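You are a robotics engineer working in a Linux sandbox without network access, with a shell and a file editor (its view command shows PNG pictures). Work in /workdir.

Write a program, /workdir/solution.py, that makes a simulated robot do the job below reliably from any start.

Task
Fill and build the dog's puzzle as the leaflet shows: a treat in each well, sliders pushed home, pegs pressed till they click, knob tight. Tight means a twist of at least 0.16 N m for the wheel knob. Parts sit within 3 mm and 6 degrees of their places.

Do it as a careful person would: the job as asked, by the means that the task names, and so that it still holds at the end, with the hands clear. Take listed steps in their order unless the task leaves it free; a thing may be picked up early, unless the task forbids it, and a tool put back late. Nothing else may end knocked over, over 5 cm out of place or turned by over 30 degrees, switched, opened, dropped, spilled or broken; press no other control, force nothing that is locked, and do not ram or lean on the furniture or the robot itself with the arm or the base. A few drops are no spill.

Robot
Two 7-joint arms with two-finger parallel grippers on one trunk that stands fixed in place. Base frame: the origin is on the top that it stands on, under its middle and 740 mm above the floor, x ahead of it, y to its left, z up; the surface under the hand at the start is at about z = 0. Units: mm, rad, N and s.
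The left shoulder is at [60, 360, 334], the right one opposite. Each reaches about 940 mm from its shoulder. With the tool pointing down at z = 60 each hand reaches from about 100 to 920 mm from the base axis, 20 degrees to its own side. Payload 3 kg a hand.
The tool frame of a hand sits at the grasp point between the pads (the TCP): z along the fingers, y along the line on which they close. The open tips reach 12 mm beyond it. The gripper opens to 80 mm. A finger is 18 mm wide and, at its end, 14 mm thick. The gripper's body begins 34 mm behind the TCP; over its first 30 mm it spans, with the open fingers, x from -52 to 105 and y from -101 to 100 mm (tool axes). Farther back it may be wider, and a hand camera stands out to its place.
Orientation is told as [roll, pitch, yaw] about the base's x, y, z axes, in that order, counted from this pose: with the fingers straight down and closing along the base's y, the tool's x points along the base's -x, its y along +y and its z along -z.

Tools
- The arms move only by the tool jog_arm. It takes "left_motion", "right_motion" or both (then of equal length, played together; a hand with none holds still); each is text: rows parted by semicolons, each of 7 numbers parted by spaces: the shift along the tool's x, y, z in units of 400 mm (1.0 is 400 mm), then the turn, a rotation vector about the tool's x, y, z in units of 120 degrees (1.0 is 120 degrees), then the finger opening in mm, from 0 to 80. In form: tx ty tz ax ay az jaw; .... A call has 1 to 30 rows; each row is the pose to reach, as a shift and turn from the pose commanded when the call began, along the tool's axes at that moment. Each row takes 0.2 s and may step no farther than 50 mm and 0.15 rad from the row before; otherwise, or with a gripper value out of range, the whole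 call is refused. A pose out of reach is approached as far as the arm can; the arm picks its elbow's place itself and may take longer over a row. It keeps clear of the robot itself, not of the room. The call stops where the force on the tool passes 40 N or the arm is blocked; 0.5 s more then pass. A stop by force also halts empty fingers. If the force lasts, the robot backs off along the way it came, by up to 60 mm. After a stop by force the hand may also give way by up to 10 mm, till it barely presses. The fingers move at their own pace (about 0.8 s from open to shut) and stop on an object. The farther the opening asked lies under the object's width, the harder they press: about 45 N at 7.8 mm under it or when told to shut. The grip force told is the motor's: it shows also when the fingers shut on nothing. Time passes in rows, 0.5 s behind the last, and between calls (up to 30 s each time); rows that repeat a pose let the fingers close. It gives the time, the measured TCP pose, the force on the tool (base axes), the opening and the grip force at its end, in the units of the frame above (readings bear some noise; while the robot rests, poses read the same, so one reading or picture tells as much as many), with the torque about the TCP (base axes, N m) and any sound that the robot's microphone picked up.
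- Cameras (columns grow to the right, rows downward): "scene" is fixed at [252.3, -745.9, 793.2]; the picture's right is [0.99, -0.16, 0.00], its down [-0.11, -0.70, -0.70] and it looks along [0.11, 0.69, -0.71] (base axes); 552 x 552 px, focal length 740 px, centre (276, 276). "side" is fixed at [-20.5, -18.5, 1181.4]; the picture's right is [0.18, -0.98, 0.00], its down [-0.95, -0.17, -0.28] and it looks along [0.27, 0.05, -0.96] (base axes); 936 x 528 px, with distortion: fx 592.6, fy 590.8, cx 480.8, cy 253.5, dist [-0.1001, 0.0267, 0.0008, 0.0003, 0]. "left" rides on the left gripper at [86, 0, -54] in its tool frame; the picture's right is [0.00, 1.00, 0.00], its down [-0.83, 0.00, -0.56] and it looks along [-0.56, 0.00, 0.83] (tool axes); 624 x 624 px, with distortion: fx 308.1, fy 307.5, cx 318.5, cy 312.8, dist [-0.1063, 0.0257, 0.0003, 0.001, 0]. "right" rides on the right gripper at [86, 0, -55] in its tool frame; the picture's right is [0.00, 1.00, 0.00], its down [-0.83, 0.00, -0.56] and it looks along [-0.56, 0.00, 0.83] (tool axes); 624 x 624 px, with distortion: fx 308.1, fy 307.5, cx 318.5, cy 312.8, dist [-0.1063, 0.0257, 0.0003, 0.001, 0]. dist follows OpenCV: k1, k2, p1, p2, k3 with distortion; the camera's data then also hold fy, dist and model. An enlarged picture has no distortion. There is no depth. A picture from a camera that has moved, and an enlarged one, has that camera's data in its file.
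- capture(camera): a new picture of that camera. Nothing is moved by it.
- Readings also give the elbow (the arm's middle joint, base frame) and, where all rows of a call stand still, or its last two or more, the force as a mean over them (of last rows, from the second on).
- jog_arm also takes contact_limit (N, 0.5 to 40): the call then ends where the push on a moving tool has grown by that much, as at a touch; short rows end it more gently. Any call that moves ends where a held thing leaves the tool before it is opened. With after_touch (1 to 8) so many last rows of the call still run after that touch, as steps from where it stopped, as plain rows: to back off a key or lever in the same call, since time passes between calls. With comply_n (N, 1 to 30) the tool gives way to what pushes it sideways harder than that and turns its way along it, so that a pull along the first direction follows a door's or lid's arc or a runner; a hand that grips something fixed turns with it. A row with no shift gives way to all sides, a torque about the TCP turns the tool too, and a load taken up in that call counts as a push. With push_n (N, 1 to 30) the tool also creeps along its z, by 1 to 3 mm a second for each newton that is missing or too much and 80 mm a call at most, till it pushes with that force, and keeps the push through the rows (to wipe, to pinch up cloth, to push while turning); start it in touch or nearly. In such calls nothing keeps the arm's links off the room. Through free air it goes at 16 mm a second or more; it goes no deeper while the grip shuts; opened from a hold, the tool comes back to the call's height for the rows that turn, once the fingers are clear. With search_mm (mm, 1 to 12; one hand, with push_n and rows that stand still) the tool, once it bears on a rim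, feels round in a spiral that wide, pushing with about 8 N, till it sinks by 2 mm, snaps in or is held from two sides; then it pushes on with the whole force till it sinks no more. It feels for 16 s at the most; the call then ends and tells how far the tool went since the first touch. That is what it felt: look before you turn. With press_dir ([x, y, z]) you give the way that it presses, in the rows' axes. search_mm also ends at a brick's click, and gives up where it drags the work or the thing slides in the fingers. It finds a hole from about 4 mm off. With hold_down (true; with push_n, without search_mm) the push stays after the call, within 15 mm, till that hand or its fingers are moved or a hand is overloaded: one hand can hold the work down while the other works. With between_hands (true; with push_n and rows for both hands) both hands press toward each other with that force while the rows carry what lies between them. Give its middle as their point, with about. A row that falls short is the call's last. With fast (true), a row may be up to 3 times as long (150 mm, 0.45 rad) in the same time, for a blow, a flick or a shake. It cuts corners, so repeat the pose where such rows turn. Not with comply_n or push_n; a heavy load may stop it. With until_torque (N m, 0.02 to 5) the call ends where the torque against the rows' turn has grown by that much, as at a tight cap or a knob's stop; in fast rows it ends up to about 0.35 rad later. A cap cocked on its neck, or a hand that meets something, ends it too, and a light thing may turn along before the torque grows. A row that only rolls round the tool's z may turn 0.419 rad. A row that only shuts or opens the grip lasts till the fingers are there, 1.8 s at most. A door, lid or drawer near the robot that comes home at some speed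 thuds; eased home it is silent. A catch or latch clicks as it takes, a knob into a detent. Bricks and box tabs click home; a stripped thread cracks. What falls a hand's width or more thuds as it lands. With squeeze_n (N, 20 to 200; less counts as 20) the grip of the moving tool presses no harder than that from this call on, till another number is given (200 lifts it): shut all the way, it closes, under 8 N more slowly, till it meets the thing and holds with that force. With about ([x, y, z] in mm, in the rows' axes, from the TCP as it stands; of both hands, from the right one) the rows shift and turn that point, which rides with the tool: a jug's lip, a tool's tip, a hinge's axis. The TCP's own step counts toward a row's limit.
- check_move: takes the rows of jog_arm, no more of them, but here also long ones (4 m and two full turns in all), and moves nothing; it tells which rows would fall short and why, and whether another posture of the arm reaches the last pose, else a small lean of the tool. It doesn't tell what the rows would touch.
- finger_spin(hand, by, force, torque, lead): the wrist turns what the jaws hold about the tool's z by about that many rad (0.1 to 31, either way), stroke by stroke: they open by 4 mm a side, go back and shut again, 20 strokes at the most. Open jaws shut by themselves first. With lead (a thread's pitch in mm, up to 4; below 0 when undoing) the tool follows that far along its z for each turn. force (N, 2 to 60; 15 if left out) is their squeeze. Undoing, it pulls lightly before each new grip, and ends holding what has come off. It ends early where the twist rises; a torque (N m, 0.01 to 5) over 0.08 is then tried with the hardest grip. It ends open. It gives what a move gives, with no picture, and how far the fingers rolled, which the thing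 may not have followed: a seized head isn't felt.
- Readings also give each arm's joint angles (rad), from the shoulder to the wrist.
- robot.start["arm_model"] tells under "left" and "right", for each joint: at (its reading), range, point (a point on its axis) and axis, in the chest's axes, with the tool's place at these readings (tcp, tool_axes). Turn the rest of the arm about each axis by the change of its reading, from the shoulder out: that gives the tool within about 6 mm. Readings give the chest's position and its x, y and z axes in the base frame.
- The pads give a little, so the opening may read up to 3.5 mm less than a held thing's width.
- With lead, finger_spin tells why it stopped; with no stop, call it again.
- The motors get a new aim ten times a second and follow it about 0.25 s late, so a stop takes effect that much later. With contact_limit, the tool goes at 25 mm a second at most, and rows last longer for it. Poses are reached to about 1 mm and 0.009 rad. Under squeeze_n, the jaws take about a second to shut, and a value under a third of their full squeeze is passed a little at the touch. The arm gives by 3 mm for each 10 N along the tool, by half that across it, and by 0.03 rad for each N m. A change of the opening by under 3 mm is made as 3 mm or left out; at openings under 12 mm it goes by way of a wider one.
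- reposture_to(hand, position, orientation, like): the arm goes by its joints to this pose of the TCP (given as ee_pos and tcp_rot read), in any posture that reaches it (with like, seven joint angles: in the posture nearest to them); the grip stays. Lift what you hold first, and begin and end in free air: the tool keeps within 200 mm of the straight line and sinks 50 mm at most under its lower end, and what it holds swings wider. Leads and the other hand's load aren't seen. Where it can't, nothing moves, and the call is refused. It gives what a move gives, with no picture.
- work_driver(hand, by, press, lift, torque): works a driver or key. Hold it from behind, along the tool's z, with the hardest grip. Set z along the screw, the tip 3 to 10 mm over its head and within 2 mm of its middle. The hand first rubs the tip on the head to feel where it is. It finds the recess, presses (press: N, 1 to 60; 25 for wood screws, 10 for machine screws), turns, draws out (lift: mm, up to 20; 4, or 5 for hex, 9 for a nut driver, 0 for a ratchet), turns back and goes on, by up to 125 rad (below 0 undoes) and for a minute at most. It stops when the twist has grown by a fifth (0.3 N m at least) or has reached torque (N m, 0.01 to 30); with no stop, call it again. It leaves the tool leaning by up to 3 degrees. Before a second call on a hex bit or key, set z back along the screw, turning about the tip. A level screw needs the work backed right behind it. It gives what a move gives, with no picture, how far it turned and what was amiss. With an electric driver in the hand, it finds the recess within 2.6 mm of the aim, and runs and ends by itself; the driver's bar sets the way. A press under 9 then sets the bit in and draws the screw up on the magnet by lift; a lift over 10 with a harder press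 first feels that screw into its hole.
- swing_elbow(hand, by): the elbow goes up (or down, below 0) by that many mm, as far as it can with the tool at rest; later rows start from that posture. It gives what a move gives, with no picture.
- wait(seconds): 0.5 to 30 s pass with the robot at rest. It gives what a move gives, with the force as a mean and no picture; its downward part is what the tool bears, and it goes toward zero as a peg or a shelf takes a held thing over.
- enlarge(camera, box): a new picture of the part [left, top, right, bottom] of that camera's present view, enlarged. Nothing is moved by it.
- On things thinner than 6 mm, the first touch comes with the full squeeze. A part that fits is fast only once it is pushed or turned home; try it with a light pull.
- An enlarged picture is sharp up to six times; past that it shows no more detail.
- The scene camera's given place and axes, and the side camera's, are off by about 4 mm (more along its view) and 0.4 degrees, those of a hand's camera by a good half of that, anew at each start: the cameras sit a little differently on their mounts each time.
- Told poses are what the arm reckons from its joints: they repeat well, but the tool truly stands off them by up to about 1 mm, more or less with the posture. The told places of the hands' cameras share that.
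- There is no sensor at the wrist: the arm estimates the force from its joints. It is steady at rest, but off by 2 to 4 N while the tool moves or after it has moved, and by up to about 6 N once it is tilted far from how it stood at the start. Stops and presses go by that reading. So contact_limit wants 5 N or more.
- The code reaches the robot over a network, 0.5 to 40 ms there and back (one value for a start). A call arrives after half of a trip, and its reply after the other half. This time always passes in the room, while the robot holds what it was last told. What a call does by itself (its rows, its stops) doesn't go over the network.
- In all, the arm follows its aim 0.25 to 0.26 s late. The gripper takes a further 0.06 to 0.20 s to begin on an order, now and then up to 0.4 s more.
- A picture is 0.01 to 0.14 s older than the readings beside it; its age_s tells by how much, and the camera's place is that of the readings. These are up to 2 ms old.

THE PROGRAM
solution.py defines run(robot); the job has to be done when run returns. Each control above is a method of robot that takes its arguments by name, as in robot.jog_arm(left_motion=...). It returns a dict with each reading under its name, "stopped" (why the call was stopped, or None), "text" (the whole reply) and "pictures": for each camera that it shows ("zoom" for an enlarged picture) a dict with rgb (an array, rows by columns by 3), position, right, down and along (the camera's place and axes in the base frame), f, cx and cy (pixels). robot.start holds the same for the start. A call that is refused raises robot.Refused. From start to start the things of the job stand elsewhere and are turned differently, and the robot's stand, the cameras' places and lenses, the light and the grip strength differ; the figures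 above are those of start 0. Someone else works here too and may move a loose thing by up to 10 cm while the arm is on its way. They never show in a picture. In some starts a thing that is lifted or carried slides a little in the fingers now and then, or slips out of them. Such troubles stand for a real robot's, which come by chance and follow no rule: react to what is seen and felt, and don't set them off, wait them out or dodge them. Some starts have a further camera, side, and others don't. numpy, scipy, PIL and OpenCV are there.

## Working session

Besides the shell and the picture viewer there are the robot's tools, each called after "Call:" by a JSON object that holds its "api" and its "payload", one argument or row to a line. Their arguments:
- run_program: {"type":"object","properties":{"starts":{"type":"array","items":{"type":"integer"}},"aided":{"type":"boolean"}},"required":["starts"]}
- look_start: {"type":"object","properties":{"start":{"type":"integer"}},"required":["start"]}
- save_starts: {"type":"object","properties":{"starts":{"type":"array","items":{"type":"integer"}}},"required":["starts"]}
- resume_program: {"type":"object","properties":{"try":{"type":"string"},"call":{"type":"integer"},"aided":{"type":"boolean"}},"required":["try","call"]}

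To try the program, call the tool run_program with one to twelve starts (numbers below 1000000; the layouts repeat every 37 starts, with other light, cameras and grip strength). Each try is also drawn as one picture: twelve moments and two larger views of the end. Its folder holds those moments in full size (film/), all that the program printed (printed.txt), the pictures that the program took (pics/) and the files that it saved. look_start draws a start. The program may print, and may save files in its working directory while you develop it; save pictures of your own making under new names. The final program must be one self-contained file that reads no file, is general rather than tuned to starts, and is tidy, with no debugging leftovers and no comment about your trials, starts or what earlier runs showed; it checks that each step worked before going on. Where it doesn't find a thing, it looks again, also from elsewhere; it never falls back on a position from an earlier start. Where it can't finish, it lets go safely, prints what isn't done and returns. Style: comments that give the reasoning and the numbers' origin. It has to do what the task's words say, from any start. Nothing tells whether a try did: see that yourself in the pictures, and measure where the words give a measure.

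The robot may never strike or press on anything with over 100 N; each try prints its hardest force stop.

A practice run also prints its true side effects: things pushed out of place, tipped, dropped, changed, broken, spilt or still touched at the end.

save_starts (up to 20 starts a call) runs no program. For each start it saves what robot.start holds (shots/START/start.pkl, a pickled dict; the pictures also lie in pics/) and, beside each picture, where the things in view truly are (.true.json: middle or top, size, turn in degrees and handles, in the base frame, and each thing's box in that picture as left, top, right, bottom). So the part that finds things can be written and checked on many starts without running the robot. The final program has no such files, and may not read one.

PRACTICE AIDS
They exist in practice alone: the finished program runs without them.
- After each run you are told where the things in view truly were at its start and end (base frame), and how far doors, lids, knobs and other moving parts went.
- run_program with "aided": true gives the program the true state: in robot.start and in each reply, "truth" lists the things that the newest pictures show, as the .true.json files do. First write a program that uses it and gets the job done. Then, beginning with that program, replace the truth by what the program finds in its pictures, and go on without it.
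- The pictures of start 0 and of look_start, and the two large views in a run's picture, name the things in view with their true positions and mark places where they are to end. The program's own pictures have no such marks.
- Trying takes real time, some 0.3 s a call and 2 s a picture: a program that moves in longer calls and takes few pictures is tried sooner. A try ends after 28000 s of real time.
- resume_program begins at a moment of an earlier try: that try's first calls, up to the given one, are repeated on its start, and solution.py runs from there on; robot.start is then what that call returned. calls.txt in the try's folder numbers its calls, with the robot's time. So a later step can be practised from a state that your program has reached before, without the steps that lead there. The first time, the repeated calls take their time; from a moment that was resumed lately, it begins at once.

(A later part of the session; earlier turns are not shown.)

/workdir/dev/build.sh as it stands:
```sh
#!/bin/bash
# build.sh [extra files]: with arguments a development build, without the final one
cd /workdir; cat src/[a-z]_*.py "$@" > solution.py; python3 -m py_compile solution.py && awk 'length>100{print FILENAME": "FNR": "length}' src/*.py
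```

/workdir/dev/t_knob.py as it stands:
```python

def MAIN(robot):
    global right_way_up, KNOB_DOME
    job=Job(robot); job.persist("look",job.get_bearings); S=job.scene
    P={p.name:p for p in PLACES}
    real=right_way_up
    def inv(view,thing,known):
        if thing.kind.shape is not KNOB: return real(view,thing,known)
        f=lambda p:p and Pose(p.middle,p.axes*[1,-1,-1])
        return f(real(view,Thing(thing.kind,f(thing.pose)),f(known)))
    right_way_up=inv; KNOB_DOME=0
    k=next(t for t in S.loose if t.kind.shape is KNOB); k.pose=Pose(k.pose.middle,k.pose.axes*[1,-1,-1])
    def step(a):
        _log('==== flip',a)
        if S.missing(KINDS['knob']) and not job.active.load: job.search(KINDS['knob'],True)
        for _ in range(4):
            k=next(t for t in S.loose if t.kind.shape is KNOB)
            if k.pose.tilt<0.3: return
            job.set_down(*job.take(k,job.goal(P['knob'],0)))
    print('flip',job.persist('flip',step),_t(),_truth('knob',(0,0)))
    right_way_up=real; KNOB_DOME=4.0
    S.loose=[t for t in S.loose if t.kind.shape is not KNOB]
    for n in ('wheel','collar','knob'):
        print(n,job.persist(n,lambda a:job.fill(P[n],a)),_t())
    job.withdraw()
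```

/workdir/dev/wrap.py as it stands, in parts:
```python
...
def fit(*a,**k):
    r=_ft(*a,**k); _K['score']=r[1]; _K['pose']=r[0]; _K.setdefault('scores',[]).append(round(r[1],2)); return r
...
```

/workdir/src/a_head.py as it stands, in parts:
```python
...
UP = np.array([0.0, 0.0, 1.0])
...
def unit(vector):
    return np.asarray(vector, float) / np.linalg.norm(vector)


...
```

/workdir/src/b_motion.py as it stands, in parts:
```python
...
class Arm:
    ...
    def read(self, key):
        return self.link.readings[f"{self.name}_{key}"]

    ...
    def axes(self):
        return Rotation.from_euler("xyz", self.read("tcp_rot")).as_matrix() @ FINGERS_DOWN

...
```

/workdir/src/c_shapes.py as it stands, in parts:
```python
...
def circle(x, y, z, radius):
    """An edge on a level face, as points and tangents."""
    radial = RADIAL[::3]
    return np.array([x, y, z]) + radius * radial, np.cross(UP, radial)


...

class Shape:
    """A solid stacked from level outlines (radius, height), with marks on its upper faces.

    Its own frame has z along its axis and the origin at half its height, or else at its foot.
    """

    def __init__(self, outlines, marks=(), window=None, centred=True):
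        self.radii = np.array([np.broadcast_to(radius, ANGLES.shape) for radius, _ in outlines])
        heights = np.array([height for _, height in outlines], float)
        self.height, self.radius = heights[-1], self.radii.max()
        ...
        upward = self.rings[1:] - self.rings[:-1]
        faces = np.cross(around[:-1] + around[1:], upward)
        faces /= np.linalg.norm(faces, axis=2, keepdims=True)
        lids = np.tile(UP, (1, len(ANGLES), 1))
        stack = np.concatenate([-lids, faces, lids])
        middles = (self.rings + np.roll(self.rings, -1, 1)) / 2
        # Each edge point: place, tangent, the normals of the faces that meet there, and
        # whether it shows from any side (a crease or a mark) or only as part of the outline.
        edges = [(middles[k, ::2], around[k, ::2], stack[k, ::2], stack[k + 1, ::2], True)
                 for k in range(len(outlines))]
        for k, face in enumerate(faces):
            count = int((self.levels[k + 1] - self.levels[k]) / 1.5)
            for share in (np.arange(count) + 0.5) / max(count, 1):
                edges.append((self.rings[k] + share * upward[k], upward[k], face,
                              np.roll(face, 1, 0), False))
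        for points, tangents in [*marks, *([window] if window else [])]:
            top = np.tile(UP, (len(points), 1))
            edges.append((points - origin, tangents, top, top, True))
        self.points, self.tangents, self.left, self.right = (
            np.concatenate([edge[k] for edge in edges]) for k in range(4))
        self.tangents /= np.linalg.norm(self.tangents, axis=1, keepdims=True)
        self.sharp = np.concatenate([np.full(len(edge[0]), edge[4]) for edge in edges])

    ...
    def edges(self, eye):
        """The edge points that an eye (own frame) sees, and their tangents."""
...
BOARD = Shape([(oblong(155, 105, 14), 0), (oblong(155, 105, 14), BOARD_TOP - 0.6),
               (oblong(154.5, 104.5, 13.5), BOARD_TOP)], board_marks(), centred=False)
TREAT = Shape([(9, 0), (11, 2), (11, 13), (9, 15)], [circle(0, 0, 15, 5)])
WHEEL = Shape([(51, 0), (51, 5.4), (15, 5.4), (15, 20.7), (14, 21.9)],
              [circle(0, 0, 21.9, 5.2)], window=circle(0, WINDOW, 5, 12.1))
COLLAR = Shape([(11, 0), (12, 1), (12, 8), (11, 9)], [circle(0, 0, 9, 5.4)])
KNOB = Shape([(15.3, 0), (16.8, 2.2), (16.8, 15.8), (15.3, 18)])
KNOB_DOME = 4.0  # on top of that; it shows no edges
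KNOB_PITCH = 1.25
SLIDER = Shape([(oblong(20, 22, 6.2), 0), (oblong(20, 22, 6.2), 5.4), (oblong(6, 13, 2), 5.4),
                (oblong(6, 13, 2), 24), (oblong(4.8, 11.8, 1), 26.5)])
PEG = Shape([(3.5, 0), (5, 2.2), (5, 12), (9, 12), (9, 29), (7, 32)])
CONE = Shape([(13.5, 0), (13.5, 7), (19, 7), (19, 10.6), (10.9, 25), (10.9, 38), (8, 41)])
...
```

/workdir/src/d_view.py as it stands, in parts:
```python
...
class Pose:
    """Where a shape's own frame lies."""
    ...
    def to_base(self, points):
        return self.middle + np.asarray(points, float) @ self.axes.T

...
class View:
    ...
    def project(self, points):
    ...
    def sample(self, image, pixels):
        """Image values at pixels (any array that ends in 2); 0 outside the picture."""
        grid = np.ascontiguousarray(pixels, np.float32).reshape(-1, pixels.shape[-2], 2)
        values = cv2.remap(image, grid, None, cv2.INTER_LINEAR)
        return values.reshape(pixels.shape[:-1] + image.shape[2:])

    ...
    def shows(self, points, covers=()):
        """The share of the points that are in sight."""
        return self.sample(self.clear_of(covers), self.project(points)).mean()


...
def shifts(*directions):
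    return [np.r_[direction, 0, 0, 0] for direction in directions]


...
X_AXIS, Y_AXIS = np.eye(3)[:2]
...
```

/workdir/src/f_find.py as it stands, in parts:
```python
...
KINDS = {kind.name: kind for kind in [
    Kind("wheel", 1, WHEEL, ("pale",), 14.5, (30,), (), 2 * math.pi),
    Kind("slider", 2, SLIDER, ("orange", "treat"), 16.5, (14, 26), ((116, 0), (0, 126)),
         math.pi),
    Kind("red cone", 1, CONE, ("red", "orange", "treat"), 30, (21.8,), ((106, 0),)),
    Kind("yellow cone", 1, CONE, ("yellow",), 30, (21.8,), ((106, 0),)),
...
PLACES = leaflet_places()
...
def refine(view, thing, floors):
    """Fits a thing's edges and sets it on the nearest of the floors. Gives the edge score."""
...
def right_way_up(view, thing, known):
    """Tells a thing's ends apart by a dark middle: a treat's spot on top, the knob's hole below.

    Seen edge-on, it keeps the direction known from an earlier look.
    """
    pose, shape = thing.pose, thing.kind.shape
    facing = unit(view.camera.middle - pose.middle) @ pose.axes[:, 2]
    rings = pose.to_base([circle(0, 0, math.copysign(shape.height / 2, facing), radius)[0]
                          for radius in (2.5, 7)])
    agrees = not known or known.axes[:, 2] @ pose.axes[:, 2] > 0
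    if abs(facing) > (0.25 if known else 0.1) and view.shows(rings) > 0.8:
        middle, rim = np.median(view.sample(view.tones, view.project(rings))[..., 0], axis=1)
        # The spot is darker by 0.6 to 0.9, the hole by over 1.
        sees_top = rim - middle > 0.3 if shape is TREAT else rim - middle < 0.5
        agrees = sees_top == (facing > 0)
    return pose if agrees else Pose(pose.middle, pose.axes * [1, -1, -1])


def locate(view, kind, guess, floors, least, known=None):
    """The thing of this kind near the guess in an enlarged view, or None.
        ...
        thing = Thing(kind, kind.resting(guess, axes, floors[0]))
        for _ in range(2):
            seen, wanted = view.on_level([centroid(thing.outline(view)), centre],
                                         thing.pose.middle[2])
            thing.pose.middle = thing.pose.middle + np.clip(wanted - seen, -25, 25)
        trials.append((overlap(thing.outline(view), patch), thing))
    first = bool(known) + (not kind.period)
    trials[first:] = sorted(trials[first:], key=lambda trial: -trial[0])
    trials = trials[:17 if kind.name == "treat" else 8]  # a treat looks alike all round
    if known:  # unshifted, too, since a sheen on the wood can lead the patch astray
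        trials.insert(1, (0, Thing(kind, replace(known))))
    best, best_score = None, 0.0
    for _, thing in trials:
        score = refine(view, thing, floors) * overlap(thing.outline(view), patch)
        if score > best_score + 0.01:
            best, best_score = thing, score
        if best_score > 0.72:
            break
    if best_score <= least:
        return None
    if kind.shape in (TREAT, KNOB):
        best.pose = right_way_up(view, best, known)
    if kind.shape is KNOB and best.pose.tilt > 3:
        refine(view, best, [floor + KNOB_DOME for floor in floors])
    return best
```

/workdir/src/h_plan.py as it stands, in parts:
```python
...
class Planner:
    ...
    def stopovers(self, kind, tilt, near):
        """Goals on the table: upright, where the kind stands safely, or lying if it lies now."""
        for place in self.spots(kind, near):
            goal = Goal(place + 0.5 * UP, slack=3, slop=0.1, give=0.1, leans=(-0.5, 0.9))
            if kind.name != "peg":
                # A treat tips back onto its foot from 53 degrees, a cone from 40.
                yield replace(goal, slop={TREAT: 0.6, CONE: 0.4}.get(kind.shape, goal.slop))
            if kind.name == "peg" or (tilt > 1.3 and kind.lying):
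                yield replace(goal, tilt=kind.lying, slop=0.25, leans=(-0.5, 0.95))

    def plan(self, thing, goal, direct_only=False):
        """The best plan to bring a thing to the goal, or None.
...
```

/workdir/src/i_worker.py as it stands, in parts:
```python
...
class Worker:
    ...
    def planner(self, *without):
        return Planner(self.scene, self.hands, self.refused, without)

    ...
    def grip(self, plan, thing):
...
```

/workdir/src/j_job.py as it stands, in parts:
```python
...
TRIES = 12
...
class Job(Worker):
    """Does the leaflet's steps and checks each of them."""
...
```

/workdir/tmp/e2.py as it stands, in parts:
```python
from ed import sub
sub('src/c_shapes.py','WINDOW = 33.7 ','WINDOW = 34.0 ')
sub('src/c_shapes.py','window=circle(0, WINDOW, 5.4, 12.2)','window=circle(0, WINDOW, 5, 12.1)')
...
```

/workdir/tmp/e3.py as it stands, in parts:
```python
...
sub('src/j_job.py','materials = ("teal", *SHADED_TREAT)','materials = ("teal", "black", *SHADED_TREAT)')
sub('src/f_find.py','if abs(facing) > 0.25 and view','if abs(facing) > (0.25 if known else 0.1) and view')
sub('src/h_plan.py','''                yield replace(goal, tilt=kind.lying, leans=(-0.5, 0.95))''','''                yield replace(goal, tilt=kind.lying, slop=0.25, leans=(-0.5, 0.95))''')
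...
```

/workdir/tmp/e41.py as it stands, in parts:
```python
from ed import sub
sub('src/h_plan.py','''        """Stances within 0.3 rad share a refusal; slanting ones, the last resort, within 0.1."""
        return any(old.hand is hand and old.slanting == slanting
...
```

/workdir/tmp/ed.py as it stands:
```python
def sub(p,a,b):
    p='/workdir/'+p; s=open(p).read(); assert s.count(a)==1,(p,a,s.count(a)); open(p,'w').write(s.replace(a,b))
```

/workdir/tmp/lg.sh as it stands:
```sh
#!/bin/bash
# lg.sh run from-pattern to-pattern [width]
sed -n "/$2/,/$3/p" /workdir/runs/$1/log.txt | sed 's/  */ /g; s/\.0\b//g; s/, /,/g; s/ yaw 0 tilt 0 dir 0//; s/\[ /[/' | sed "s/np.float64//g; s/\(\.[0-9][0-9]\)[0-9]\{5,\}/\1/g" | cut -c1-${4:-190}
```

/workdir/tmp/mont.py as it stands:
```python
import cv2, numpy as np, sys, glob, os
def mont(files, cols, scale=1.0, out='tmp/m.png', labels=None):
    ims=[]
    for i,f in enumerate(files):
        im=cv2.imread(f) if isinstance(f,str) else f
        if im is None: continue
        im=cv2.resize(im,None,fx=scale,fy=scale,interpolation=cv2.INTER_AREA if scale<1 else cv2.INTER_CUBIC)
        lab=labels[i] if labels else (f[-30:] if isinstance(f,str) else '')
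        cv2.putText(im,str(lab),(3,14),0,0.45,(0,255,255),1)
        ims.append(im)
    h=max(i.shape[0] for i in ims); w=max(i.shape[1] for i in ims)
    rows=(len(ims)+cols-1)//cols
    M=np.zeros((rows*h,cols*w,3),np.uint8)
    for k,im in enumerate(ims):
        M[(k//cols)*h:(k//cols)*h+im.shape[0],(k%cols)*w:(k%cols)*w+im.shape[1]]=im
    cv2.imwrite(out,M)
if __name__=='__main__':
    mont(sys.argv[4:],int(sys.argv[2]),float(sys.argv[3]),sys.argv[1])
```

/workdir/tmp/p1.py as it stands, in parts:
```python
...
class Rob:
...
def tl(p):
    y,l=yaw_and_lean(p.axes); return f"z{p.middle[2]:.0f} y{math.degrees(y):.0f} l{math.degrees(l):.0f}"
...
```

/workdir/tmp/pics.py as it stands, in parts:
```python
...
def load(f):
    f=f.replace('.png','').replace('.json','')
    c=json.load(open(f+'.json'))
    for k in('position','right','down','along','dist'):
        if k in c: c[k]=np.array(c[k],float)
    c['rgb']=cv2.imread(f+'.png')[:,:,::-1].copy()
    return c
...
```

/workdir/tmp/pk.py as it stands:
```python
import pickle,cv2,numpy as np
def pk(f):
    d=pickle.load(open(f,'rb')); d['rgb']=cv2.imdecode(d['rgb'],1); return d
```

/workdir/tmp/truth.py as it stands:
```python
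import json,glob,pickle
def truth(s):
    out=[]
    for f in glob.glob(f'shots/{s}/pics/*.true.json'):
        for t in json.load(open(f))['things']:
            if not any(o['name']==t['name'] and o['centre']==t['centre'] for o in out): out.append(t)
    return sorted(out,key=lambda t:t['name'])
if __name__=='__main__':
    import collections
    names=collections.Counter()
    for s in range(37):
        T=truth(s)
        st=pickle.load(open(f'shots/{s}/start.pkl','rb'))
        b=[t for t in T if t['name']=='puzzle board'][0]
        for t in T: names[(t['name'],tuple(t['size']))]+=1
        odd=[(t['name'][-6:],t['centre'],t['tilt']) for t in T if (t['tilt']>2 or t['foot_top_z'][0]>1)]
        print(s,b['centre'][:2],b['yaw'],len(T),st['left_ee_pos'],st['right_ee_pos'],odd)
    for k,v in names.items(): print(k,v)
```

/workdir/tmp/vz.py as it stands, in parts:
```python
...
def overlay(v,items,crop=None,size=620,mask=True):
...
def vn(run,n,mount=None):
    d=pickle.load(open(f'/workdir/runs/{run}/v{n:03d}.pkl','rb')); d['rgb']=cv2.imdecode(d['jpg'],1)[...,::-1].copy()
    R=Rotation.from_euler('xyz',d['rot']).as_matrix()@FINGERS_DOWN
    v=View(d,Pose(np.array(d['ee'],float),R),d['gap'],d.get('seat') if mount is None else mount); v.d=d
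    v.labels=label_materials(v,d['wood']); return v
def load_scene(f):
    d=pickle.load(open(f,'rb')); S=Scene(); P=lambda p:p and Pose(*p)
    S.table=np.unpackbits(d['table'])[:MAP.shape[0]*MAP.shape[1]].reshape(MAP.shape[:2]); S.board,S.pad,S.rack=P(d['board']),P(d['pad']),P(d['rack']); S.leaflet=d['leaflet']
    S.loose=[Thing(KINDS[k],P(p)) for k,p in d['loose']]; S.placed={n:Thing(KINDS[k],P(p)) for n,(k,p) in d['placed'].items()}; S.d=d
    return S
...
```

```bash
cd /workdir; cp -r src src_bak1; cd tmp; cat > e42.py <<'EOF'
from ed import sub
sub('src/c_shapes.py','''KNOB = Shape([(15.3, 0), (16.8, 2.2), (16.8, 15.8), (15.3, 18)])
KNOB_DOME = 4.0  # on top of that; it shows no edges
''','''KNOB = Shape([(15.3, 0), (16.8, 2.2), (16.8, 15.8), (15.3, 17.6), (11, 20), (6, 21.4), (1, 22)],
             [circle(0, 0, 0, 4.4)])
''')
sub('src/c_shapes.py','''with marks on its upper faces.''','''with marks on its level faces.''')
sub('src/c_shapes.py','''            top = np.tile(UP, (len(points), 1))
            edges.append((points - origin, tangents, top, top, True))
''','''            face = np.tile(UP if points[0, 2] else -UP, (len(points), 1))
            edges.append((points - origin, tangents, face, face, True))
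''')
sub('src/c_shapes.py','''        edges = [(middles[k, ::2], around[k, ::2], stack[k, ::2], stack[k + 1, ::2], True)
                 for k in range(len(outlines))]''','''        edges = [(middles[k, ::2], around[k, ::2], stack[k, ::2], stack[k + 1, ::2],
                  stack[k, 0] @ stack[k + 1, 0] < CREASE) for k in range(len(outlines))]''')
sub('src/c_shapes.py','''class Shape:''','''CREASE = math.cos(0.45)  # a flatter bend between two faces shows no edge


class Shape:''')
sub('src/f_find.py','''    if kind.shape is KNOB and best.pose.tilt > 3:
        refine(view, best, [floor + KNOB_DOME for floor in floors])
''','')
sub('src/f_find.py','''    trials = trials[:17 if kind.name == "treat" else 8]  # a treat looks alike all round
''','''    trials = trials[:20 if kind.shape in (TREAT, KNOB) else 8]  # these look alike all round
''')
EOF
python e42.py; cat > k21.py <<'EOF'
from vz import *
print({n:[round(math.degrees(math.acos(min(1,a@b)))) for a,b in zip(*(lambda s:(s.left[:48*len(s.rings):48],s.right[:48*len(s.rings):48]))(s))] for n,s in dict(T=TREAT,W=WHEEL,C=COLLAR,K=KNOB,S=SLIDER,P=PEG,N=CONE,B=BOARD).items()})
ims=[];labs=[];K=KINDS['knob']
for s in (19,6,16,18):
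    run=f'032_start{s}'; loc=pickle.load(open(f'/workdir/runs/{run}/loc.pkl','rb'))
    L=[l for l in loc if l[1]=='knob' and l[5] is not None]
    for l in (L[1:9] if s!=19 else L[0:8]):
        v=vn(run,l[0]); t0=time.process_time(); t=locate(v,K,l[2],l[3],0.2)
        if not t: print('none',run,l[0]); continue
        p=t.pose; f=unit(v.camera.middle-p.middle)@p.axes[:,2]; sc=fit([v],KNOB,p,shifts(0.01*X_AXIS),())[1]
        im=overlay(v,[(KNOB,p)],1.5,200,False); ims.append(im); labs.append(f'v{l[0]} f{f:.2f} t{math.degrees(p.tilt):.0f} s{sc:.2f} {time.process_time()-t0:.1f}')
mont(ims,8,1.0,'m.png',labs)
EOF
python k21.py
```

```text
{'T': [45, 45, 45, 45], 'W': [90, 90, 90, 40, 50], 'C': [45, 45, 45, 45], 'K': [56, 34, 40, 21, 14, 9, 7], 'S': [90, 90, 90, 26, 64], 'P': [56, 34, 90, 90, 34, 56], 'N': [90, 90, 90, 29, 29, 44, 46], 'B': [90, 40, 50]}
```

View /workdir/tmp/m.png

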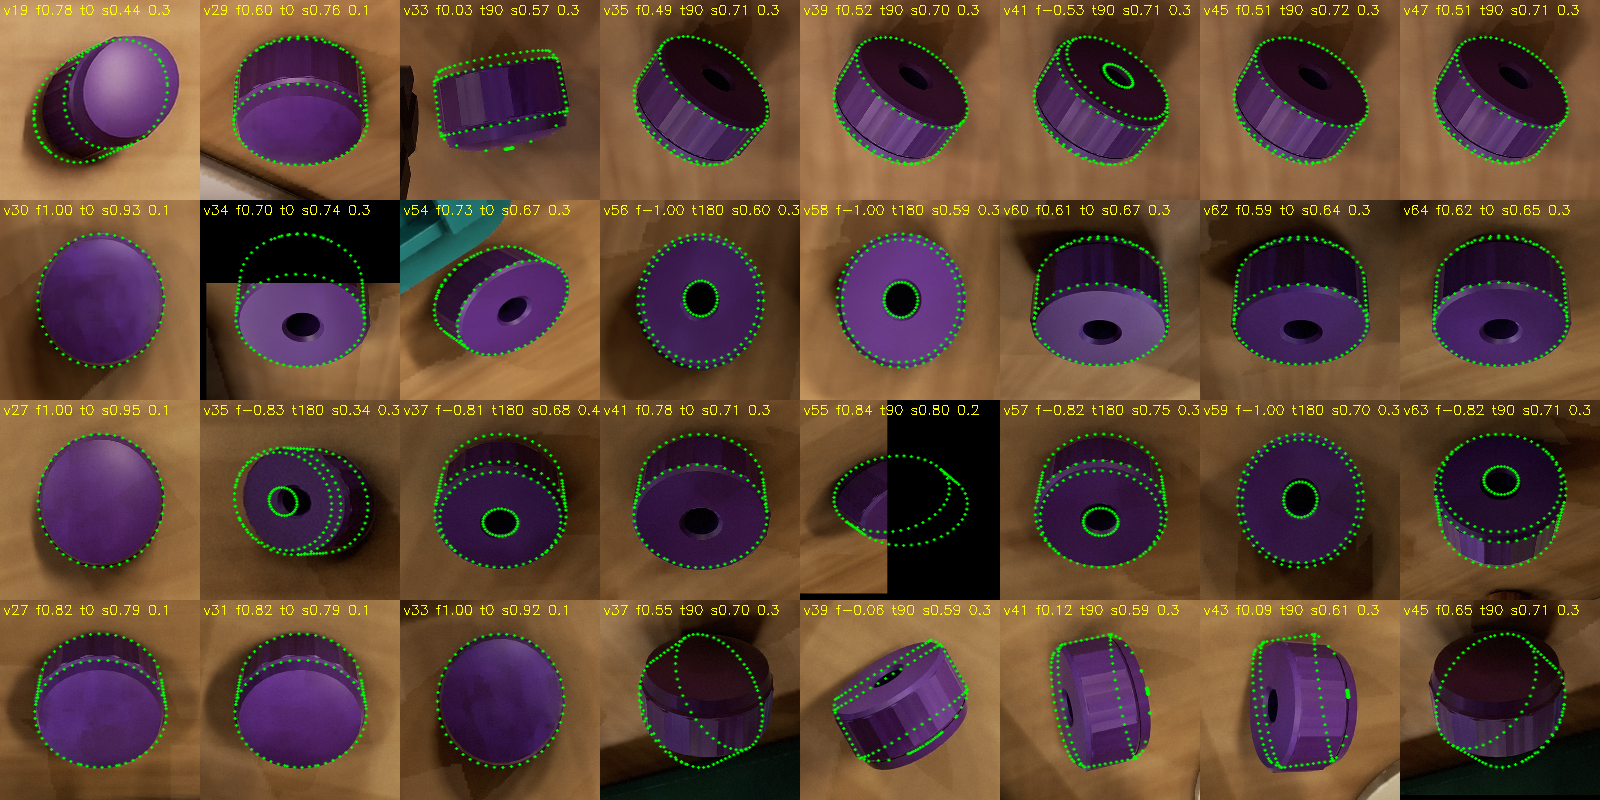

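```bash
cd /workdir; cp src_bak1/* src/; rm -r src_bak1; cd tmp; cat > k22.py <<'EOF'
from vz import *
K=KINDS['knob']
def diff(v,p):
    f=unit(v.camera.middle-p.middle)@p.axes[:,2]
    rings=p.to_base([circle(0,0,math.copysign(9,f),r)[0] for r in (2.5,7,10)])
    if v.shows(rings)<0.8: return None
    m=np.median(v.sample(v.tones,v.project(rings))[...,0],axis=1); return round(abs(f),2),round(float(m[1]-m[0]),2),round(float(m[2]-m[0]),2)
up=[]
for f in sorted(glob.glob('/workdir/runs/0[23][0-9]_start*/loc.pkl')):
    run=f.split('/')[-2]
    if run.startswith('032') or run=='028_start6': continue
    for l in pickle.load(open(f,'rb')):
        if l[1]=='knob' and l[5] is not None and os.path.exists(f'/workdir/runs/{run}/v{l[0]:03d}.pkl'):
            d=diff(vn(run,l[0]),Pose(*l[5]))
            if d: up.append(d)
up=np.array(up); print(len(up),np.percentile(up[:,1],[0,5,50,95,100]),np.percentile(up[:,2],[0,5,50,95,100]))
for s in (19,6,16,18):
    run=f'032_start{s}'; L=[l for l in pickle.load(open(f'/workdir/runs/{run}/loc.pkl','rb')) if l[1]=='knob' and l[5] is not None]
    print(s,[(l[0],*map(float,diff(vn(run,l[0]),Pose(*l[5])) or ())) for l in L[1:10]])
EOF
python k22.py
```

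```text
50 [-0.08  -0.07  -0.     0.111  0.12 ] [-0.14   -0.0865  0.01    0.11    0.13  ]
19 [(29, 0.61, -0.05, -0.03), (33, 0.03, 0.03, 0.07), (35, 0.5, -0.1, -0.07), (39, 0.52, 0.58, 0.56), (41, 0.52, 0.56, 0.53), (45, 0.52, 0.54, 0.51), (47, 0.52, 0.55, 0.54), (51, 0.52, 0.33, 0.35), (68, 0.69, 0.62, 0.6)]
6 [(30, 1.0, 0.07, -0.01), (34, 0.71, 1.63, 1.62), (54, 0.73, 1.13, 1.11), (56, 1.0, 1.49, 1.48), (58, 1.0, 1.89, 1.87), (60, 0.62, 1.68, 1.68), (62, 0.61, 1.27, 1.26), (64, 0.63, 1.19, 1.14), (68, 0.08, -0.01, -0.02)]
16 [(27, 1.0, -0.01, -0.02), (35, 0.56, -0.04, -0.11), (37, 0.81, 1.14, 1.1), (41, 0.79, 1.09, 1.09), (55,), (57, 0.82, 1.06, 1.05), (59, 1.0, 1.25, 1.22), (63, 0.82, 0.75, 0.75), (65, 0.54, 0.68, 0.68)]
18 [(27, 0.83, 0.04, 0.04), (31, 0.83, 0.02, -0.0), (33, 1.0, -0.08, -0.05), (37, 0.59, -0.38, -0.31), (39, 0.05, -0.08, -0.09), (41, 0.17, 0.03, -0.1), (43, 0.8, -0.23, -0.29), (45, 0.66, -0.09, -0.12), (47, 0.54, 0.1, 0.11)]
```

```bash
cd /workdir/tmp; cat > e43.py <<'EOF'
from ed import sub
sub('src/f_find.py','''        # The spot is darker by 0.6 to 0.9, the hole by over 1.
        sees_top = rim - middle > 0.3 if shape is TREAT else rim - middle < 0.5
        agrees = sees_top == (facing > 0)
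''','''        dark = rim - middle > 0.3  # the spot and the hole are darker by 0.6 or more
        agrees = (dark == (shape is TREAT)) == (facing > 0)
''')
sub('src/f_find.py','''    trials = trials[:17 if kind.name == "treat" else 8]  # a treat looks alike all round
''','''    trials = trials[:17 if kind.shape in (TREAT, KNOB) else 8]  # their outlines tell little
''')
sub('src/h_plan.py','''                # A treat tips back onto its foot from 53 degrees, a cone from 40.
                yield replace(goal, slop={TREAT: 0.6, CONE: 0.4}.get(kind.shape, goal.slop))
''','''                # A cone tips back onto its foot from 40 degrees, the flatter parts from over 50.
                yield replace(goal, slop=0.4 if kind.shape is CONE else 0.6)
''')
sub('src/h_plan.py','''slack=3, slop=0.1, give=0.1, leans=(-0.5, 0.9))''','''slack=3, give=0.1, leans=(-0.5, 0.9))''')
EOF
python e43.py; cd ..; python - <<'EOF'
import re
s=open('dev/t_knob.py').read()
s=s.replace("    job=Job(robot); job.persist","    global TRIES; TRIES=3\n    job=Job(robot); job.persist")
open('dev/t_knob.py','w').write(s)
EOF
dev/build.sh dev/wrap.py dev/t_knob.py; cd tmp; cat > p4.py <<'EOF'
from p1 import *
job=Job(Rob(19)); S=job.scene=load_scene(f'/workdir/runs/032_start19/scene_knob.pkl'); [setattr(h,"seat",np.array([86.,0,-54])) for h in job.hands]
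th=next(t for t in S.loose if t.kind.shape is KNOB); print(th.pose.middle,th.pose.tilt)
goal=job.goal(next(p for p in PLACES if p.kind is th.kind),0); t0=time.process_time()
P=job.planner(th); p=P.plan(th,goal); print(p and (p.cost,tl(p.grip.tool),p.stop),time.process_time()-t0)
EOF
python p4.py
```

```text
[331.62403489 -86.07329811  16.8       ] 1.5707963267948968
(np.float64(4.71259276488154), 'z23 y-121 l-15', Goal(foot=array([330. , -87. ,   0.5]), yaw=None, tilt=0.0, heading=None, slack=3, slop=0.6, give=0.1, leans=(-0.5, 0.9), either_end=False)) 0.9490113789999999
```

Call:
{"api": "run_program", "payload": {
  "starts": [6,16,18,19],
  "aided": true
}}

```text
start 6: the program ran to its end; ended at 378 s after 217 calls; force stops 0; side effects: none; picture: runs/033_start6/film.png
truly, at the start (base frame, mm): puzzle board middle [388.0, 70.0, 37.0], turned -90.0 degrees; round dog treat middle [326.0, 361.0, 16.0], turned 22.0 degrees; round dog treat middle [219.0, 375.0, 8.0], turned 18.0 degrees; round dog treat middle [540.0, 472.0, 8.0], turned 0.0 degrees; round dog treat middle [456.0, 305.0, 8.0], turned -104.0 degrees; round dog treat middle [198.0, 186.0, 8.0], turned -55.0 degrees; round dog treat middle [530.0, 528.0, 8.0], turned 10.0 degrees; round dog treat middle [558.0, 24.0, 8.0], turned -110.0 degrees; round dog treat middle [210.0, 116.0, 8.0], turned -8.0 degrees; window wheel middle [634.0, 409.0, 11.0], turned -168.0 degrees; wheel collar middle [535.0, 75.0, 5.0], turned -146.0 degrees; puzzle slider middle [203.0, -25.0, 14.0], turned -21.0 degrees; puzzle slider middle [278.0, -180.0, 14.0], turned 93.0 degrees; red cone middle [383.0, -344.0, 21.0], turned -120.0 degrees; yellow cone middle [79.0, -205.0, 21.0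], turned 22.0 degrees; blue cone middle [572.0, -44.0, 21.0], turned 106.0 degrees
truly, at the end (base frame, mm): puzzle board middle [387.0, 71.0, 37.0], turned -90.0 degrees; round dog treat middle [326.0, 361.0, 16.0], turned 22.0 degrees; round dog treat middle [219.0, 375.0, 8.0], turned 18.0 degrees; round dog treat middle [540.0, 472.0, 8.0], turned 0.0 degrees; round dog treat middle [456.0, 305.0, 8.0], turned -104.0 degrees; round dog treat middle [198.0, 186.0, 8.0], turned -55.0 degrees; round dog treat middle [530.0, 528.0, 8.0], turned 10.0 degrees; round dog treat middle [558.0, 24.0, 8.0], turned -110.0 degrees; round dog treat middle [210.0, 116.0, 8.0], turned -8.0 degrees; window wheel middle [427.0, 71.0, 42.0], turned -90.0 degrees; wheel collar middle [426.0, 71.0, 58.0], turned -145.0 degrees; puzzle slider middle [203.0, -25.0, 14.0], turned -21.0 degrees; puzzle slider middle [278.0, -180.0, 14.0], turned 93.0 degrees; red cone middle [383.0, -344.0, 21.0], turned -120.0 degrees; yellow cone middle [79.0, -205.0, 21.0], turned 22.0 degrees; blue cone middle [572.0, -44.0, 21.0], turned 106.0 degrees
flip True 75.6 []
wheel True 95.8
collar True 109.4
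knob True 374.0
 t 377.8

start 16: the program ran to its end; ended at 396 s after 208 calls; force stops 0; side effects: none; picture: runs/033_start16/film.png
truly, at the start (base frame, mm): puzzle board middle [317.0, -154.0, 37.0], turned -3.0 degrees; round dog treat middle [193.0, 197.0, 8.0], turned 39.0 degrees; round dog treat middle [455.0, 208.0, 8.0], turned 30.0 degrees; round dog treat middle [486.0, 118.0, 8.0], turned -138.0 degrees; round dog treat middle [129.0, 164.0, 8.0], turned 143.0 degrees; round dog treat middle [388.0, 52.0, 11.0], turned -172.0 degrees; round dog treat middle [362.0, 10.0, 8.0], turned 131.0 degrees; round dog treat middle [434.0, 257.0, 8.0], turned 99.0 degrees; round dog treat middle [593.0, -45.0, 8.0], turned -84.0 degrees; window wheel middle [596.0, 178.0, 11.0], turned 49.0 degrees; wheel collar middle [419.0, 108.0, 5.0], turned 108.0 degrees; puzzle slider middle [251.0, -321.0, 14.0], turned 165.0 degrees; puzzle slider middle [568.0, -298.0, 14.0], turned -49.0 degrees; red cone middle [343.0, -514.0, 21.0], turned 150.0 degrees; yellow cone middle [424.0, -526.0, 21.0], turned 49.0 degrees; blue cone middle [396.0, -427.0, 21.0], turned -60.0 degrees
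truly, at the end (base frame, mm): puzzle board middle [314.0, -143.0, 37.0], turned -2.0 degrees; round dog treat middle [193.0, 197.0, 8.0], turned 39.0 degrees; round dog treat middle [455.0, 208.0, 8.0], turned 30.0 degrees; round dog treat middle [486.0, 118.0, 8.0], turned -138.0 degrees; round dog treat middle [129.0, 164.0, 8.0], turned 143.0 degrees; round dog treat middle [388.0, 52.0, 11.0], turned -172.0 degrees; round dog treat middle [362.0, 10.0, 8.0], turned 131.0 degrees; round dog treat middle [434.0, 257.0, 8.0], turned 99.0 degrees; round dog treat middle [593.0, -45.0, 8.0], turned -84.0 degrees; window wheel middle [315.0, -104.0, 42.0], turned -2.0 degrees; wheel collar middle [315.0, -104.0, 58.0], turned 95.0 degrees; puzzle slider middle [251.0, -321.0, 14.0], turned 165.0 degrees; puzzle slider middle [568.0, -298.0, 14.0], turned -49.0 degrees; red cone middle [343.0, -514.0, 21.0], turned 150.0 degrees; yellow cone middle [424.0, -526.0, 21.0], turned 49.0 degrees; blue cone middle [396.0, -427.0, 21.0], turned -60.0 degrees
flip True 74.1 []
wheel True 96.6
collar True 110.0
knob True 391.8
 t 395.7

start 18: the program ran to its end; ended at 374 s after 226 calls; force stops 0; side effects: none; picture: runs/033_start18/film.png
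truly, at the start (base frame, mm): puzzle board middle [393.0, -33.0, 37.0], turned -92.0 degrees; round dog treat middle [212.0, 404.0, 8.0], turned -137.0 degrees; round dog treat middle [590.0, 452.0, 8.0], turned -28.0 degrees; round dog treat middle [372.0, 367.0, 16.0], turned -36.0 degrees; round dog treat middle [530.0, 458.0, 8.0], turned -172.0 degrees; round dog treat middle [184.0, 111.0, 8.0], turned -61.0 degrees; round dog treat middle [622.0, 326.0, 8.0], turned 152.0 degrees; round dog treat middle [425.0, 347.0, 8.0], turned -164.0 degrees; round dog treat middle [235.0, 185.0, 8.0], turned 121.0 degrees; window wheel middle [535.0, 228.0, 11.0], turned -78.0 degrees; wheel collar middle [546.0, 132.0, 5.0], turned 9.0 degrees; puzzle slider middle [234.0, -34.0, 14.0], turned 139.0 degrees; puzzle slider middle [559.0, -170.0, 14.0], turned 161.0 degrees; red cone middle [138.0, -162.0, 21.0], turned -99.0 degrees; yellow cone middle [294.0, -513.0, 21.0], turned 84.0 degrees; blue cone middle [424.0, -420.0, 21.0], turned 87.0 degrees
truly, at the end (base frame, mm): puzzle board middle [391.0, -34.0, 37.0], turned -92.0 degrees; round dog treat middle [212.0, 404.0, 8.0], turned -137.0 degrees; round dog treat middle [590.0, 452.0, 8.0], turned -28.0 degrees; round dog treat middle [372.0, 367.0, 16.0], turned -36.0 degrees; round dog treat middle [530.0, 458.0, 8.0], turned -172.0 degrees; round dog treat middle [184.0, 111.0, 8.0], turned -61.0 degrees; round dog treat middle [622.0, 326.0, 8.0], turned 152.0 degrees; round dog treat middle [425.0, 347.0, 8.0], turned -164.0 degrees; round dog treat middle [235.0, 185.0, 8.0], turned 121.0 degrees; window wheel middle [432.0, -35.0, 42.0], turned -93.0 degrees; wheel collar middle [431.0, -36.0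, 58.0], turned 9.0 degrees; puzzle slider middle [234.0, -34.0, 14.0], turned 139.0 degrees; puzzle slider middle [559.0, -170.0, 14.0], turned 161.0 degrees; red cone middle [138.0, -162.0, 21.0], turned -99.0 degrees; yellow cone middle [294.0, -513.0, 21.0], turned 84.0 degrees; blue cone middle [424.0, -420.0, 21.0], turned 87.0 degrees
flip True 86.4 []
wheel True 102.2
collar True 116.6
knob True 370.6
 t 374.2

start 19: the program ran to its end; ended at 378 s after 239 calls; force stops 0; side effects: none; picture: runs/033_start19/film.png
truly, at the start (base frame, mm): puzzle board middle [381.0, 264.0, 37.0], turned -86.0 degrees; round dog treat middle [454.0, 685.0, 8.0], turned 26.0 degrees; round dog treat middle [124.0, 604.0, 8.0], turned -56.0 degrees; round dog treat middle [458.0, 607.0, 8.0], turned 60.0 degrees; round dog treat middle [97.0, 661.0, 8.0], turned 37.0 degrees; round dog treat middle [100.0, 476.0, 8.0], turned -97.0 degrees; round dog treat middle [563.0, 340.0, 8.0], turned 168.0 degrees; round dog treat middle [427.0, 502.0, 8.0], turned 90.0 degrees; round dog treat middle [516.0, 455.0, 8.0], turned 163.0 degrees; window wheel middle [555.0, 547.0, 11.0], turned -89.0 degrees; wheel collar middle [494.0, 756.0, 5.0], turned 140.0 degrees; puzzle slider middle [247.0, 6.0, 14.0], turned -174.0 degrees; puzzle slider middle [455.0, -102.0, 14.0], turned -34.0 degrees; red cone middle [550.0, -27.0, 21.0], turned -179.0 degrees; yellow cone middle [556.0, 179.0, 21.0], turned -23.0 degrees; wheel knob middle [311.0, 739.0, 10.0], turned 59.0 degrees
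truly, at the end (base frame, mm): puzzle board middle [381.0, 264.0, 37.0], turned -86.0 degrees; round dog treat middle [454.0, 685.0, 8.0], turned 26.0 degrees; round dog treat middle [124.0, 604.0, 8.0], turned -56.0 degrees; round dog treat middle [458.0, 607.0, 8.0], turned 60.0 degrees; round dog treat middle [97.0, 661.0, 8.0], turned 37.0 degrees; round dog treat middle [100.0, 476.0, 8.0], turned -97.0 degrees; round dog treat middle [563.0, 340.0, 8.0], turned 168.0 degrees; round dog treat middle [427.0, 502.0, 8.0], turned 90.0 degrees; round dog treat middle [516.0, 455.0, 8.0], turned 163.0 degrees; window wheel middle [421.0, 267.0, 42.0], turned -87.0 degrees; wheel collar middle [421.0, 267.0, 58.0], turned 80.0 degrees; puzzle slider middle [247.0, 6.0, 14.0], turned -174.0 degrees; puzzle slider middle [455.0, -102.0, 14.0], turned -34.0 degrees; red cone middle [550.0, -27.0, 21.0], turned -179.0 degrees; yellow cone middle [556.0, 179.0, 21.0], turned -23.0 degrees; blue cone middle [217.0, 137.0, 21.0], turned 20.0 degrees
flip: the knob is no longer where it was seen
flip True 72.4 []
wheel True 92.6
collar True 106.8
knob True 373.7
 t 377.8
```

```bash
cd /workdir; for s in 16 6; do tmp/lg.sh 033_start$s '==== knob' 'knob True' 260 | grep -E "call|board \[|load|lower|inspect" | tail -22 | cut -c1-250; echo; done
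```

```text
[110] ==== knob attempt 0 call 101

[109.4] ==== knob attempt 0 call 105
```

View /workdir/runs/033_start16/film.png

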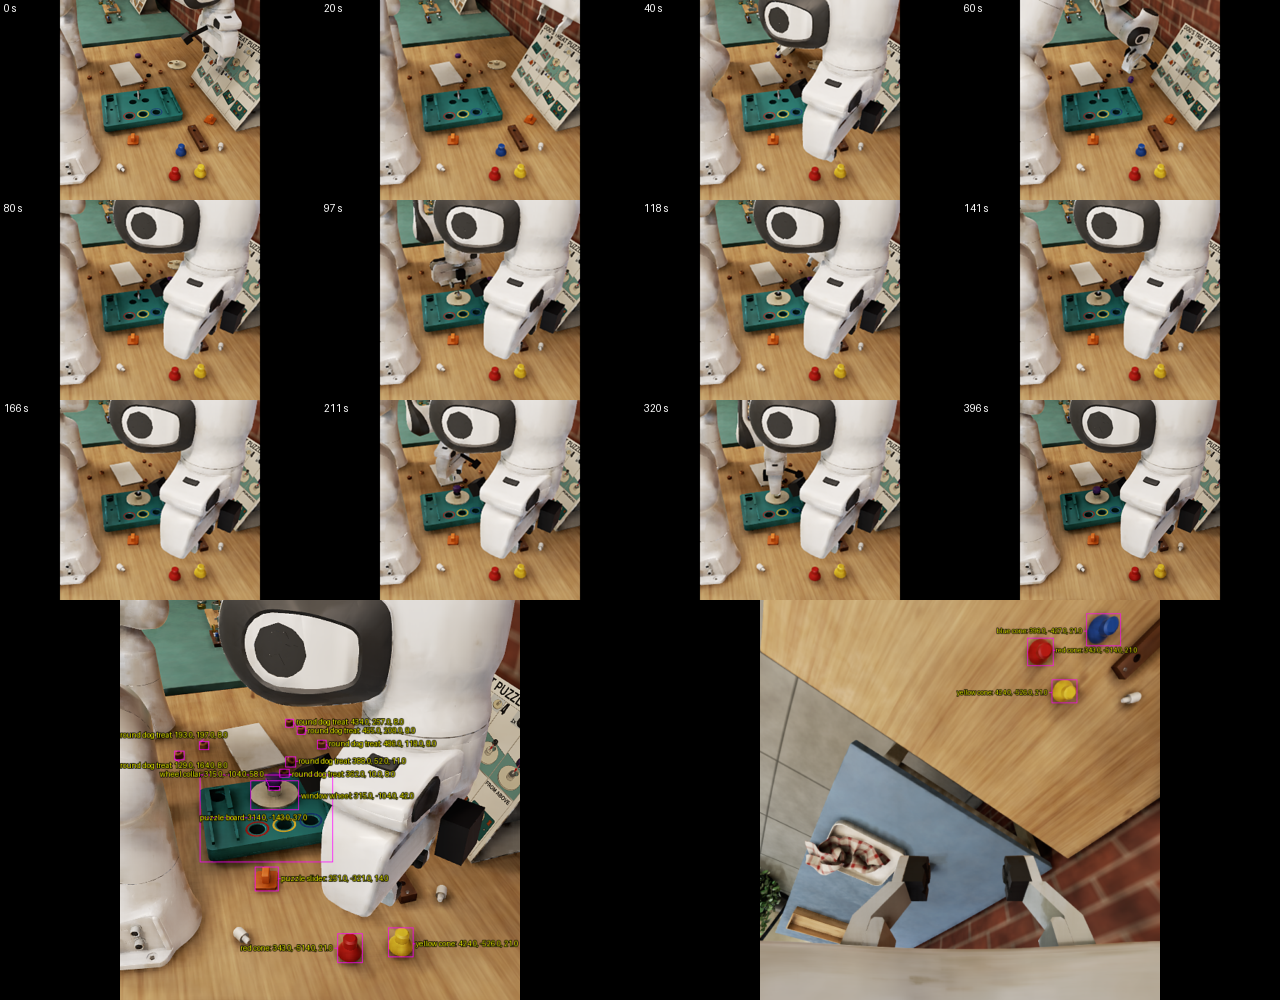

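```bash
cd /workdir; cat tmp/lg.sh; for s in 16 6; do awk '/==== knob/{f=1} f' runs/033_start$s/log.txt | grep -E "call|board \[|load|lower|inspect" | tail -19 | sed 's/  */ /g; s/, /,/g' | cut -c1-260; echo; done
```

```text
#!/bin/bash
# lg.sh run from-pattern to-pattern [width]
sed -n "/$2/,/$3/p" /workdir/runs/$1/log.txt | sed 's/  */ /g; s/\.0\b//g; s/, /,/g; s/ yaw 0 tilt 0 dir 0//; s/\[ /[/' | sed "s/np.float64//g; s/\(\.[0-9][0-9]\)[0-9]\{5,\}/\1/g" | cut -c1-${4:-190}
[ 175.8] grip knob gap 32.6 load [0.1,0.0,7.7] 
[ 177.2] call swing_elbow left {'by': 34.60532687561647} at [510.3,28.7,86.9] F [1.9,0.2,0.5] q3 0.4
[ 179.3] board [68] [316.8,-154.3] -3.09 score 0.84 moved [-0.0,-0.1] [([317.0,-154.0,37.0],-3.0,0)]
[ 179.3] load v69 [0.4,0.2,8.2] change [0.3,0.2,0.5] [0.0,0.0,0.0] score [0.85,0.85,0.86] base [319.4,-113.1,138.3] yaw 0.1 tilt 0 dir 45 []
[ 182.5] lower left err [-0.8,0.8,-0.9] F [0.2,3.0,0.1]
[ 199.6] call jog_arm left {'push_n': 8,'search_mm': 3.5,'press_dir': [1.2137590885620444e-18,1.0134736723676946e-18,1.0000000000000002]} the left tool went since the first touch: [-1.8,7.0,-0.8] at [316.7,-106.8,85.8] F [0.0,1.3,9.8] q3 0.43
[ 207.8] call finger_spin left {'by': 3.141592653589793,'force': 15,'torque': 0.25,'lead': 1.25} fingers rolled: 3.142 | strokes: 2 at [315.1,-104.3,80.8] F [0.1,0.3,0.3] q3 0.89
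[ 209.6] board [70] [314.4,-145.9] -1.68 score 0.85 moved [-2.4,8.4] [([315.0,-146.0,37.0],-2.0,0)]
[ 209.6] inspect v70 knob -> [1.2,39.0,79.5] yaw -0.0 tilt 0 dir 0 0.82 [1.2,39.0,79.5] yaw -0.0 tilt 0 dir 0 []
[ 211.3] call swing_elbow left {'by': 29.924233115255788} at [314.9,-104.4,147.5] F [0.6,0.0,-0.4] q3 0.63
[ 212.7] board [72] [314.1,-146.1] -1.7 score 0.85 moved [-0.4,-0.1] [([315.0,-146.0,37.0],-2.0,0)]
[ 215.8] lower left err [-0.5,-0.2,0.3] F [-0.1,0.6,1.1]
[ 248.0] call finger_spin left {'by': 7.5,'force': 15,'torque': 0.25,'lead': 1.25} fingers rolled: 7.505 | strokes: 4 at [315.5,-104.9,82.0] F [0.6,1.2,1.8] q3 0.79
[ 289.0] call finger_spin left {'by': 7.5,'force': 15,'torque': 0.25,'lead': 1.25} fingers rolled: 7.505 | strokes: 4 at [315.7,-105.1,80.3] F [0.7,1.7,1.1] q3 0.53
[ 320.4] call finger_spin left {'by': 7.5,'force': 15,'torque': 0.25,'lead': 1.25} fingers rolled: 7.505 | strokes: 4 at [315.6,-104.2,79.3] F [0.3,1.0,0.3] q3 0.76
[ 352.3] call finger_spin left {'by': 7.5,'force': 15,'torque': 0.25,'lead': 1.25} fingers rolled: 7.505 | strokes: 4 at [315.5,-103.4,78.6] F [-0.1,0.0,-0.8] q3 0.95
[ 389.9] call finger_spin left {'by': 7.5,'force': 15,'torque': 0.25,'lead': 1.25} fingers rolled: 4.171 | strokes: 4 | stopped: the twist at the wrist rose to the torque asked for at [315.1,-103.5,77.9] F [0.2,1.0,0.5] q3 0.54
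[ 391.8] board [73] [313.8,-143.3] -1.56 score 0.8 moved [-0.2,2.8] [([314.0,-143.0,37.0],-2.0,0)]
[ 391.8] inspect v73 knob -> [0.6,40.5,70.9] yaw 0.0 tilt 0 dir 0 0.86 [0.6,40.5,70.9] yaw 0.0 tilt 0 dir 0 []

[ 165.4] lower left err [-0.1,0.8,-0.0] F [3.8,-0.3,0.1]
[ 172.8] lower left err [1.0,0.5,0.3] F [-0.2,1.5,1.9]
[ 175.1] grip knob gap 32.4 load [-0.3,-0.0,8.4] 
[ 176.5] board [74] [387.8,71.2] -89.88 score 0.79 moved [-0.1,1.5] [([388.0,70.0,37.0],-90.0,0)]
[ 176.5] load v75 [0.1,0.3,9.0] change [0.4,0.3,0.6] [0.0,-0.0,-0.0] score [0.87,0.87,0.88] base [427.4,70.6,140.0] yaw 30.0 tilt 0 dir -180 []
[ 178.9] lower left err [0.1,-0.4,0.0] F [0.9,1.0,2.3]
[ 183.3] call jog_arm left {'push_n': 8,'search_mm': 3.5,'press_dir': [0.0,0.0,1.0]} the left tool went since the first touch: [-0.9,0.4,-0.1] | stopped in row 2 (left hand): it sank and bears again,or is held from two sides; the commanded pose is now the meas
[ 191.4] call finger_spin left {'by': 3.141592653589793,'force': 15,'torque': 0.25,'lead': 1.25} fingers rolled: 3.142 | strokes: 2 at [427.8,70.3,86.6] F [1.9,0.2,0.9] q3 0.91
[ 193.2] board [76] [388.1,70.5] -89.96 score 0.81 moved [0.3,-0.8] [([387.0,70.0,37.0],-90.0,0)]
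[ 193.2] inspect v76 knob -> [1.0,40.3,79.5] yaw -0.0 tilt 0 dir 0 0.87 [1.0,40.3,79.5] yaw -0.0 tilt 0 dir 0 []
[ 195.2] board [78] [387.9,70.7] -89.72 score 0.79 moved [-0.1,0.3] [([387.0,70.0,37.0],-90.0,0)]
[ 198.4] lower left err [-0.2,0.1,0.2] F [0.5,-0.7,1.4]
[ 230.6] call finger_spin left {'by': 7.5,'force': 15,'torque': 0.25,'lead': 1.25} fingers rolled: 7.505 | strokes: 4 at [427.2,70.7,82.0] F [2.0,1.1,1.9] q3 0.88
[ 261.9] call finger_spin left {'by': 7.5,'force': 15,'torque': 0.25,'lead': 1.25} fingers rolled: 7.505 | strokes: 3 at [427.3,71.2,81.4] F [-0.9,-0.8,1.1] q3 1.03
[ 303.1] call finger_spin left {'by': 7.5,'force': 15,'torque': 0.25,'lead': 1.25} fingers rolled: 7.505 | strokes: 4 at [427.5,71.2,79.7] F [0.1,-0.3,0.6] q3 0.72
[ 334.6] call finger_spin left {'by': 7.5,'force': 15,'torque': 0.25,'lead': 1.25} fingers rolled: 7.505 | strokes: 4 at [427.1,71.4,78.0] F [1.9,0.5,0.9] q3 0.91
[ 372.2] call finger_spin left {'by': 7.5,'force': 15,'torque': 0.25,'lead': 1.25} fingers rolled: 4.346 | strokes: 4 | stopped: the twist at the wrist rose to the torque asked for at [427.1,70.8,77.3] F [0.7,0.8,0.8] q3 0.5
[ 374.0] board [79] [386.9,70.7] -89.86 score 0.82 moved [-1.0,-0.1] [([387.0,71.0,37.0],-90.0,0)]
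[ 374.0] inspect v79 knob -> [-0.3,40.1,70.9] yaw -0.0 tilt 0 dir 0 0.84 [-0.3,40.1,70.9] yaw -0.0 tilt 0 dir 0 []
```

```bash
cd /workdir; dev/build.sh dev/wrap.py
```

```text
(no output)
```

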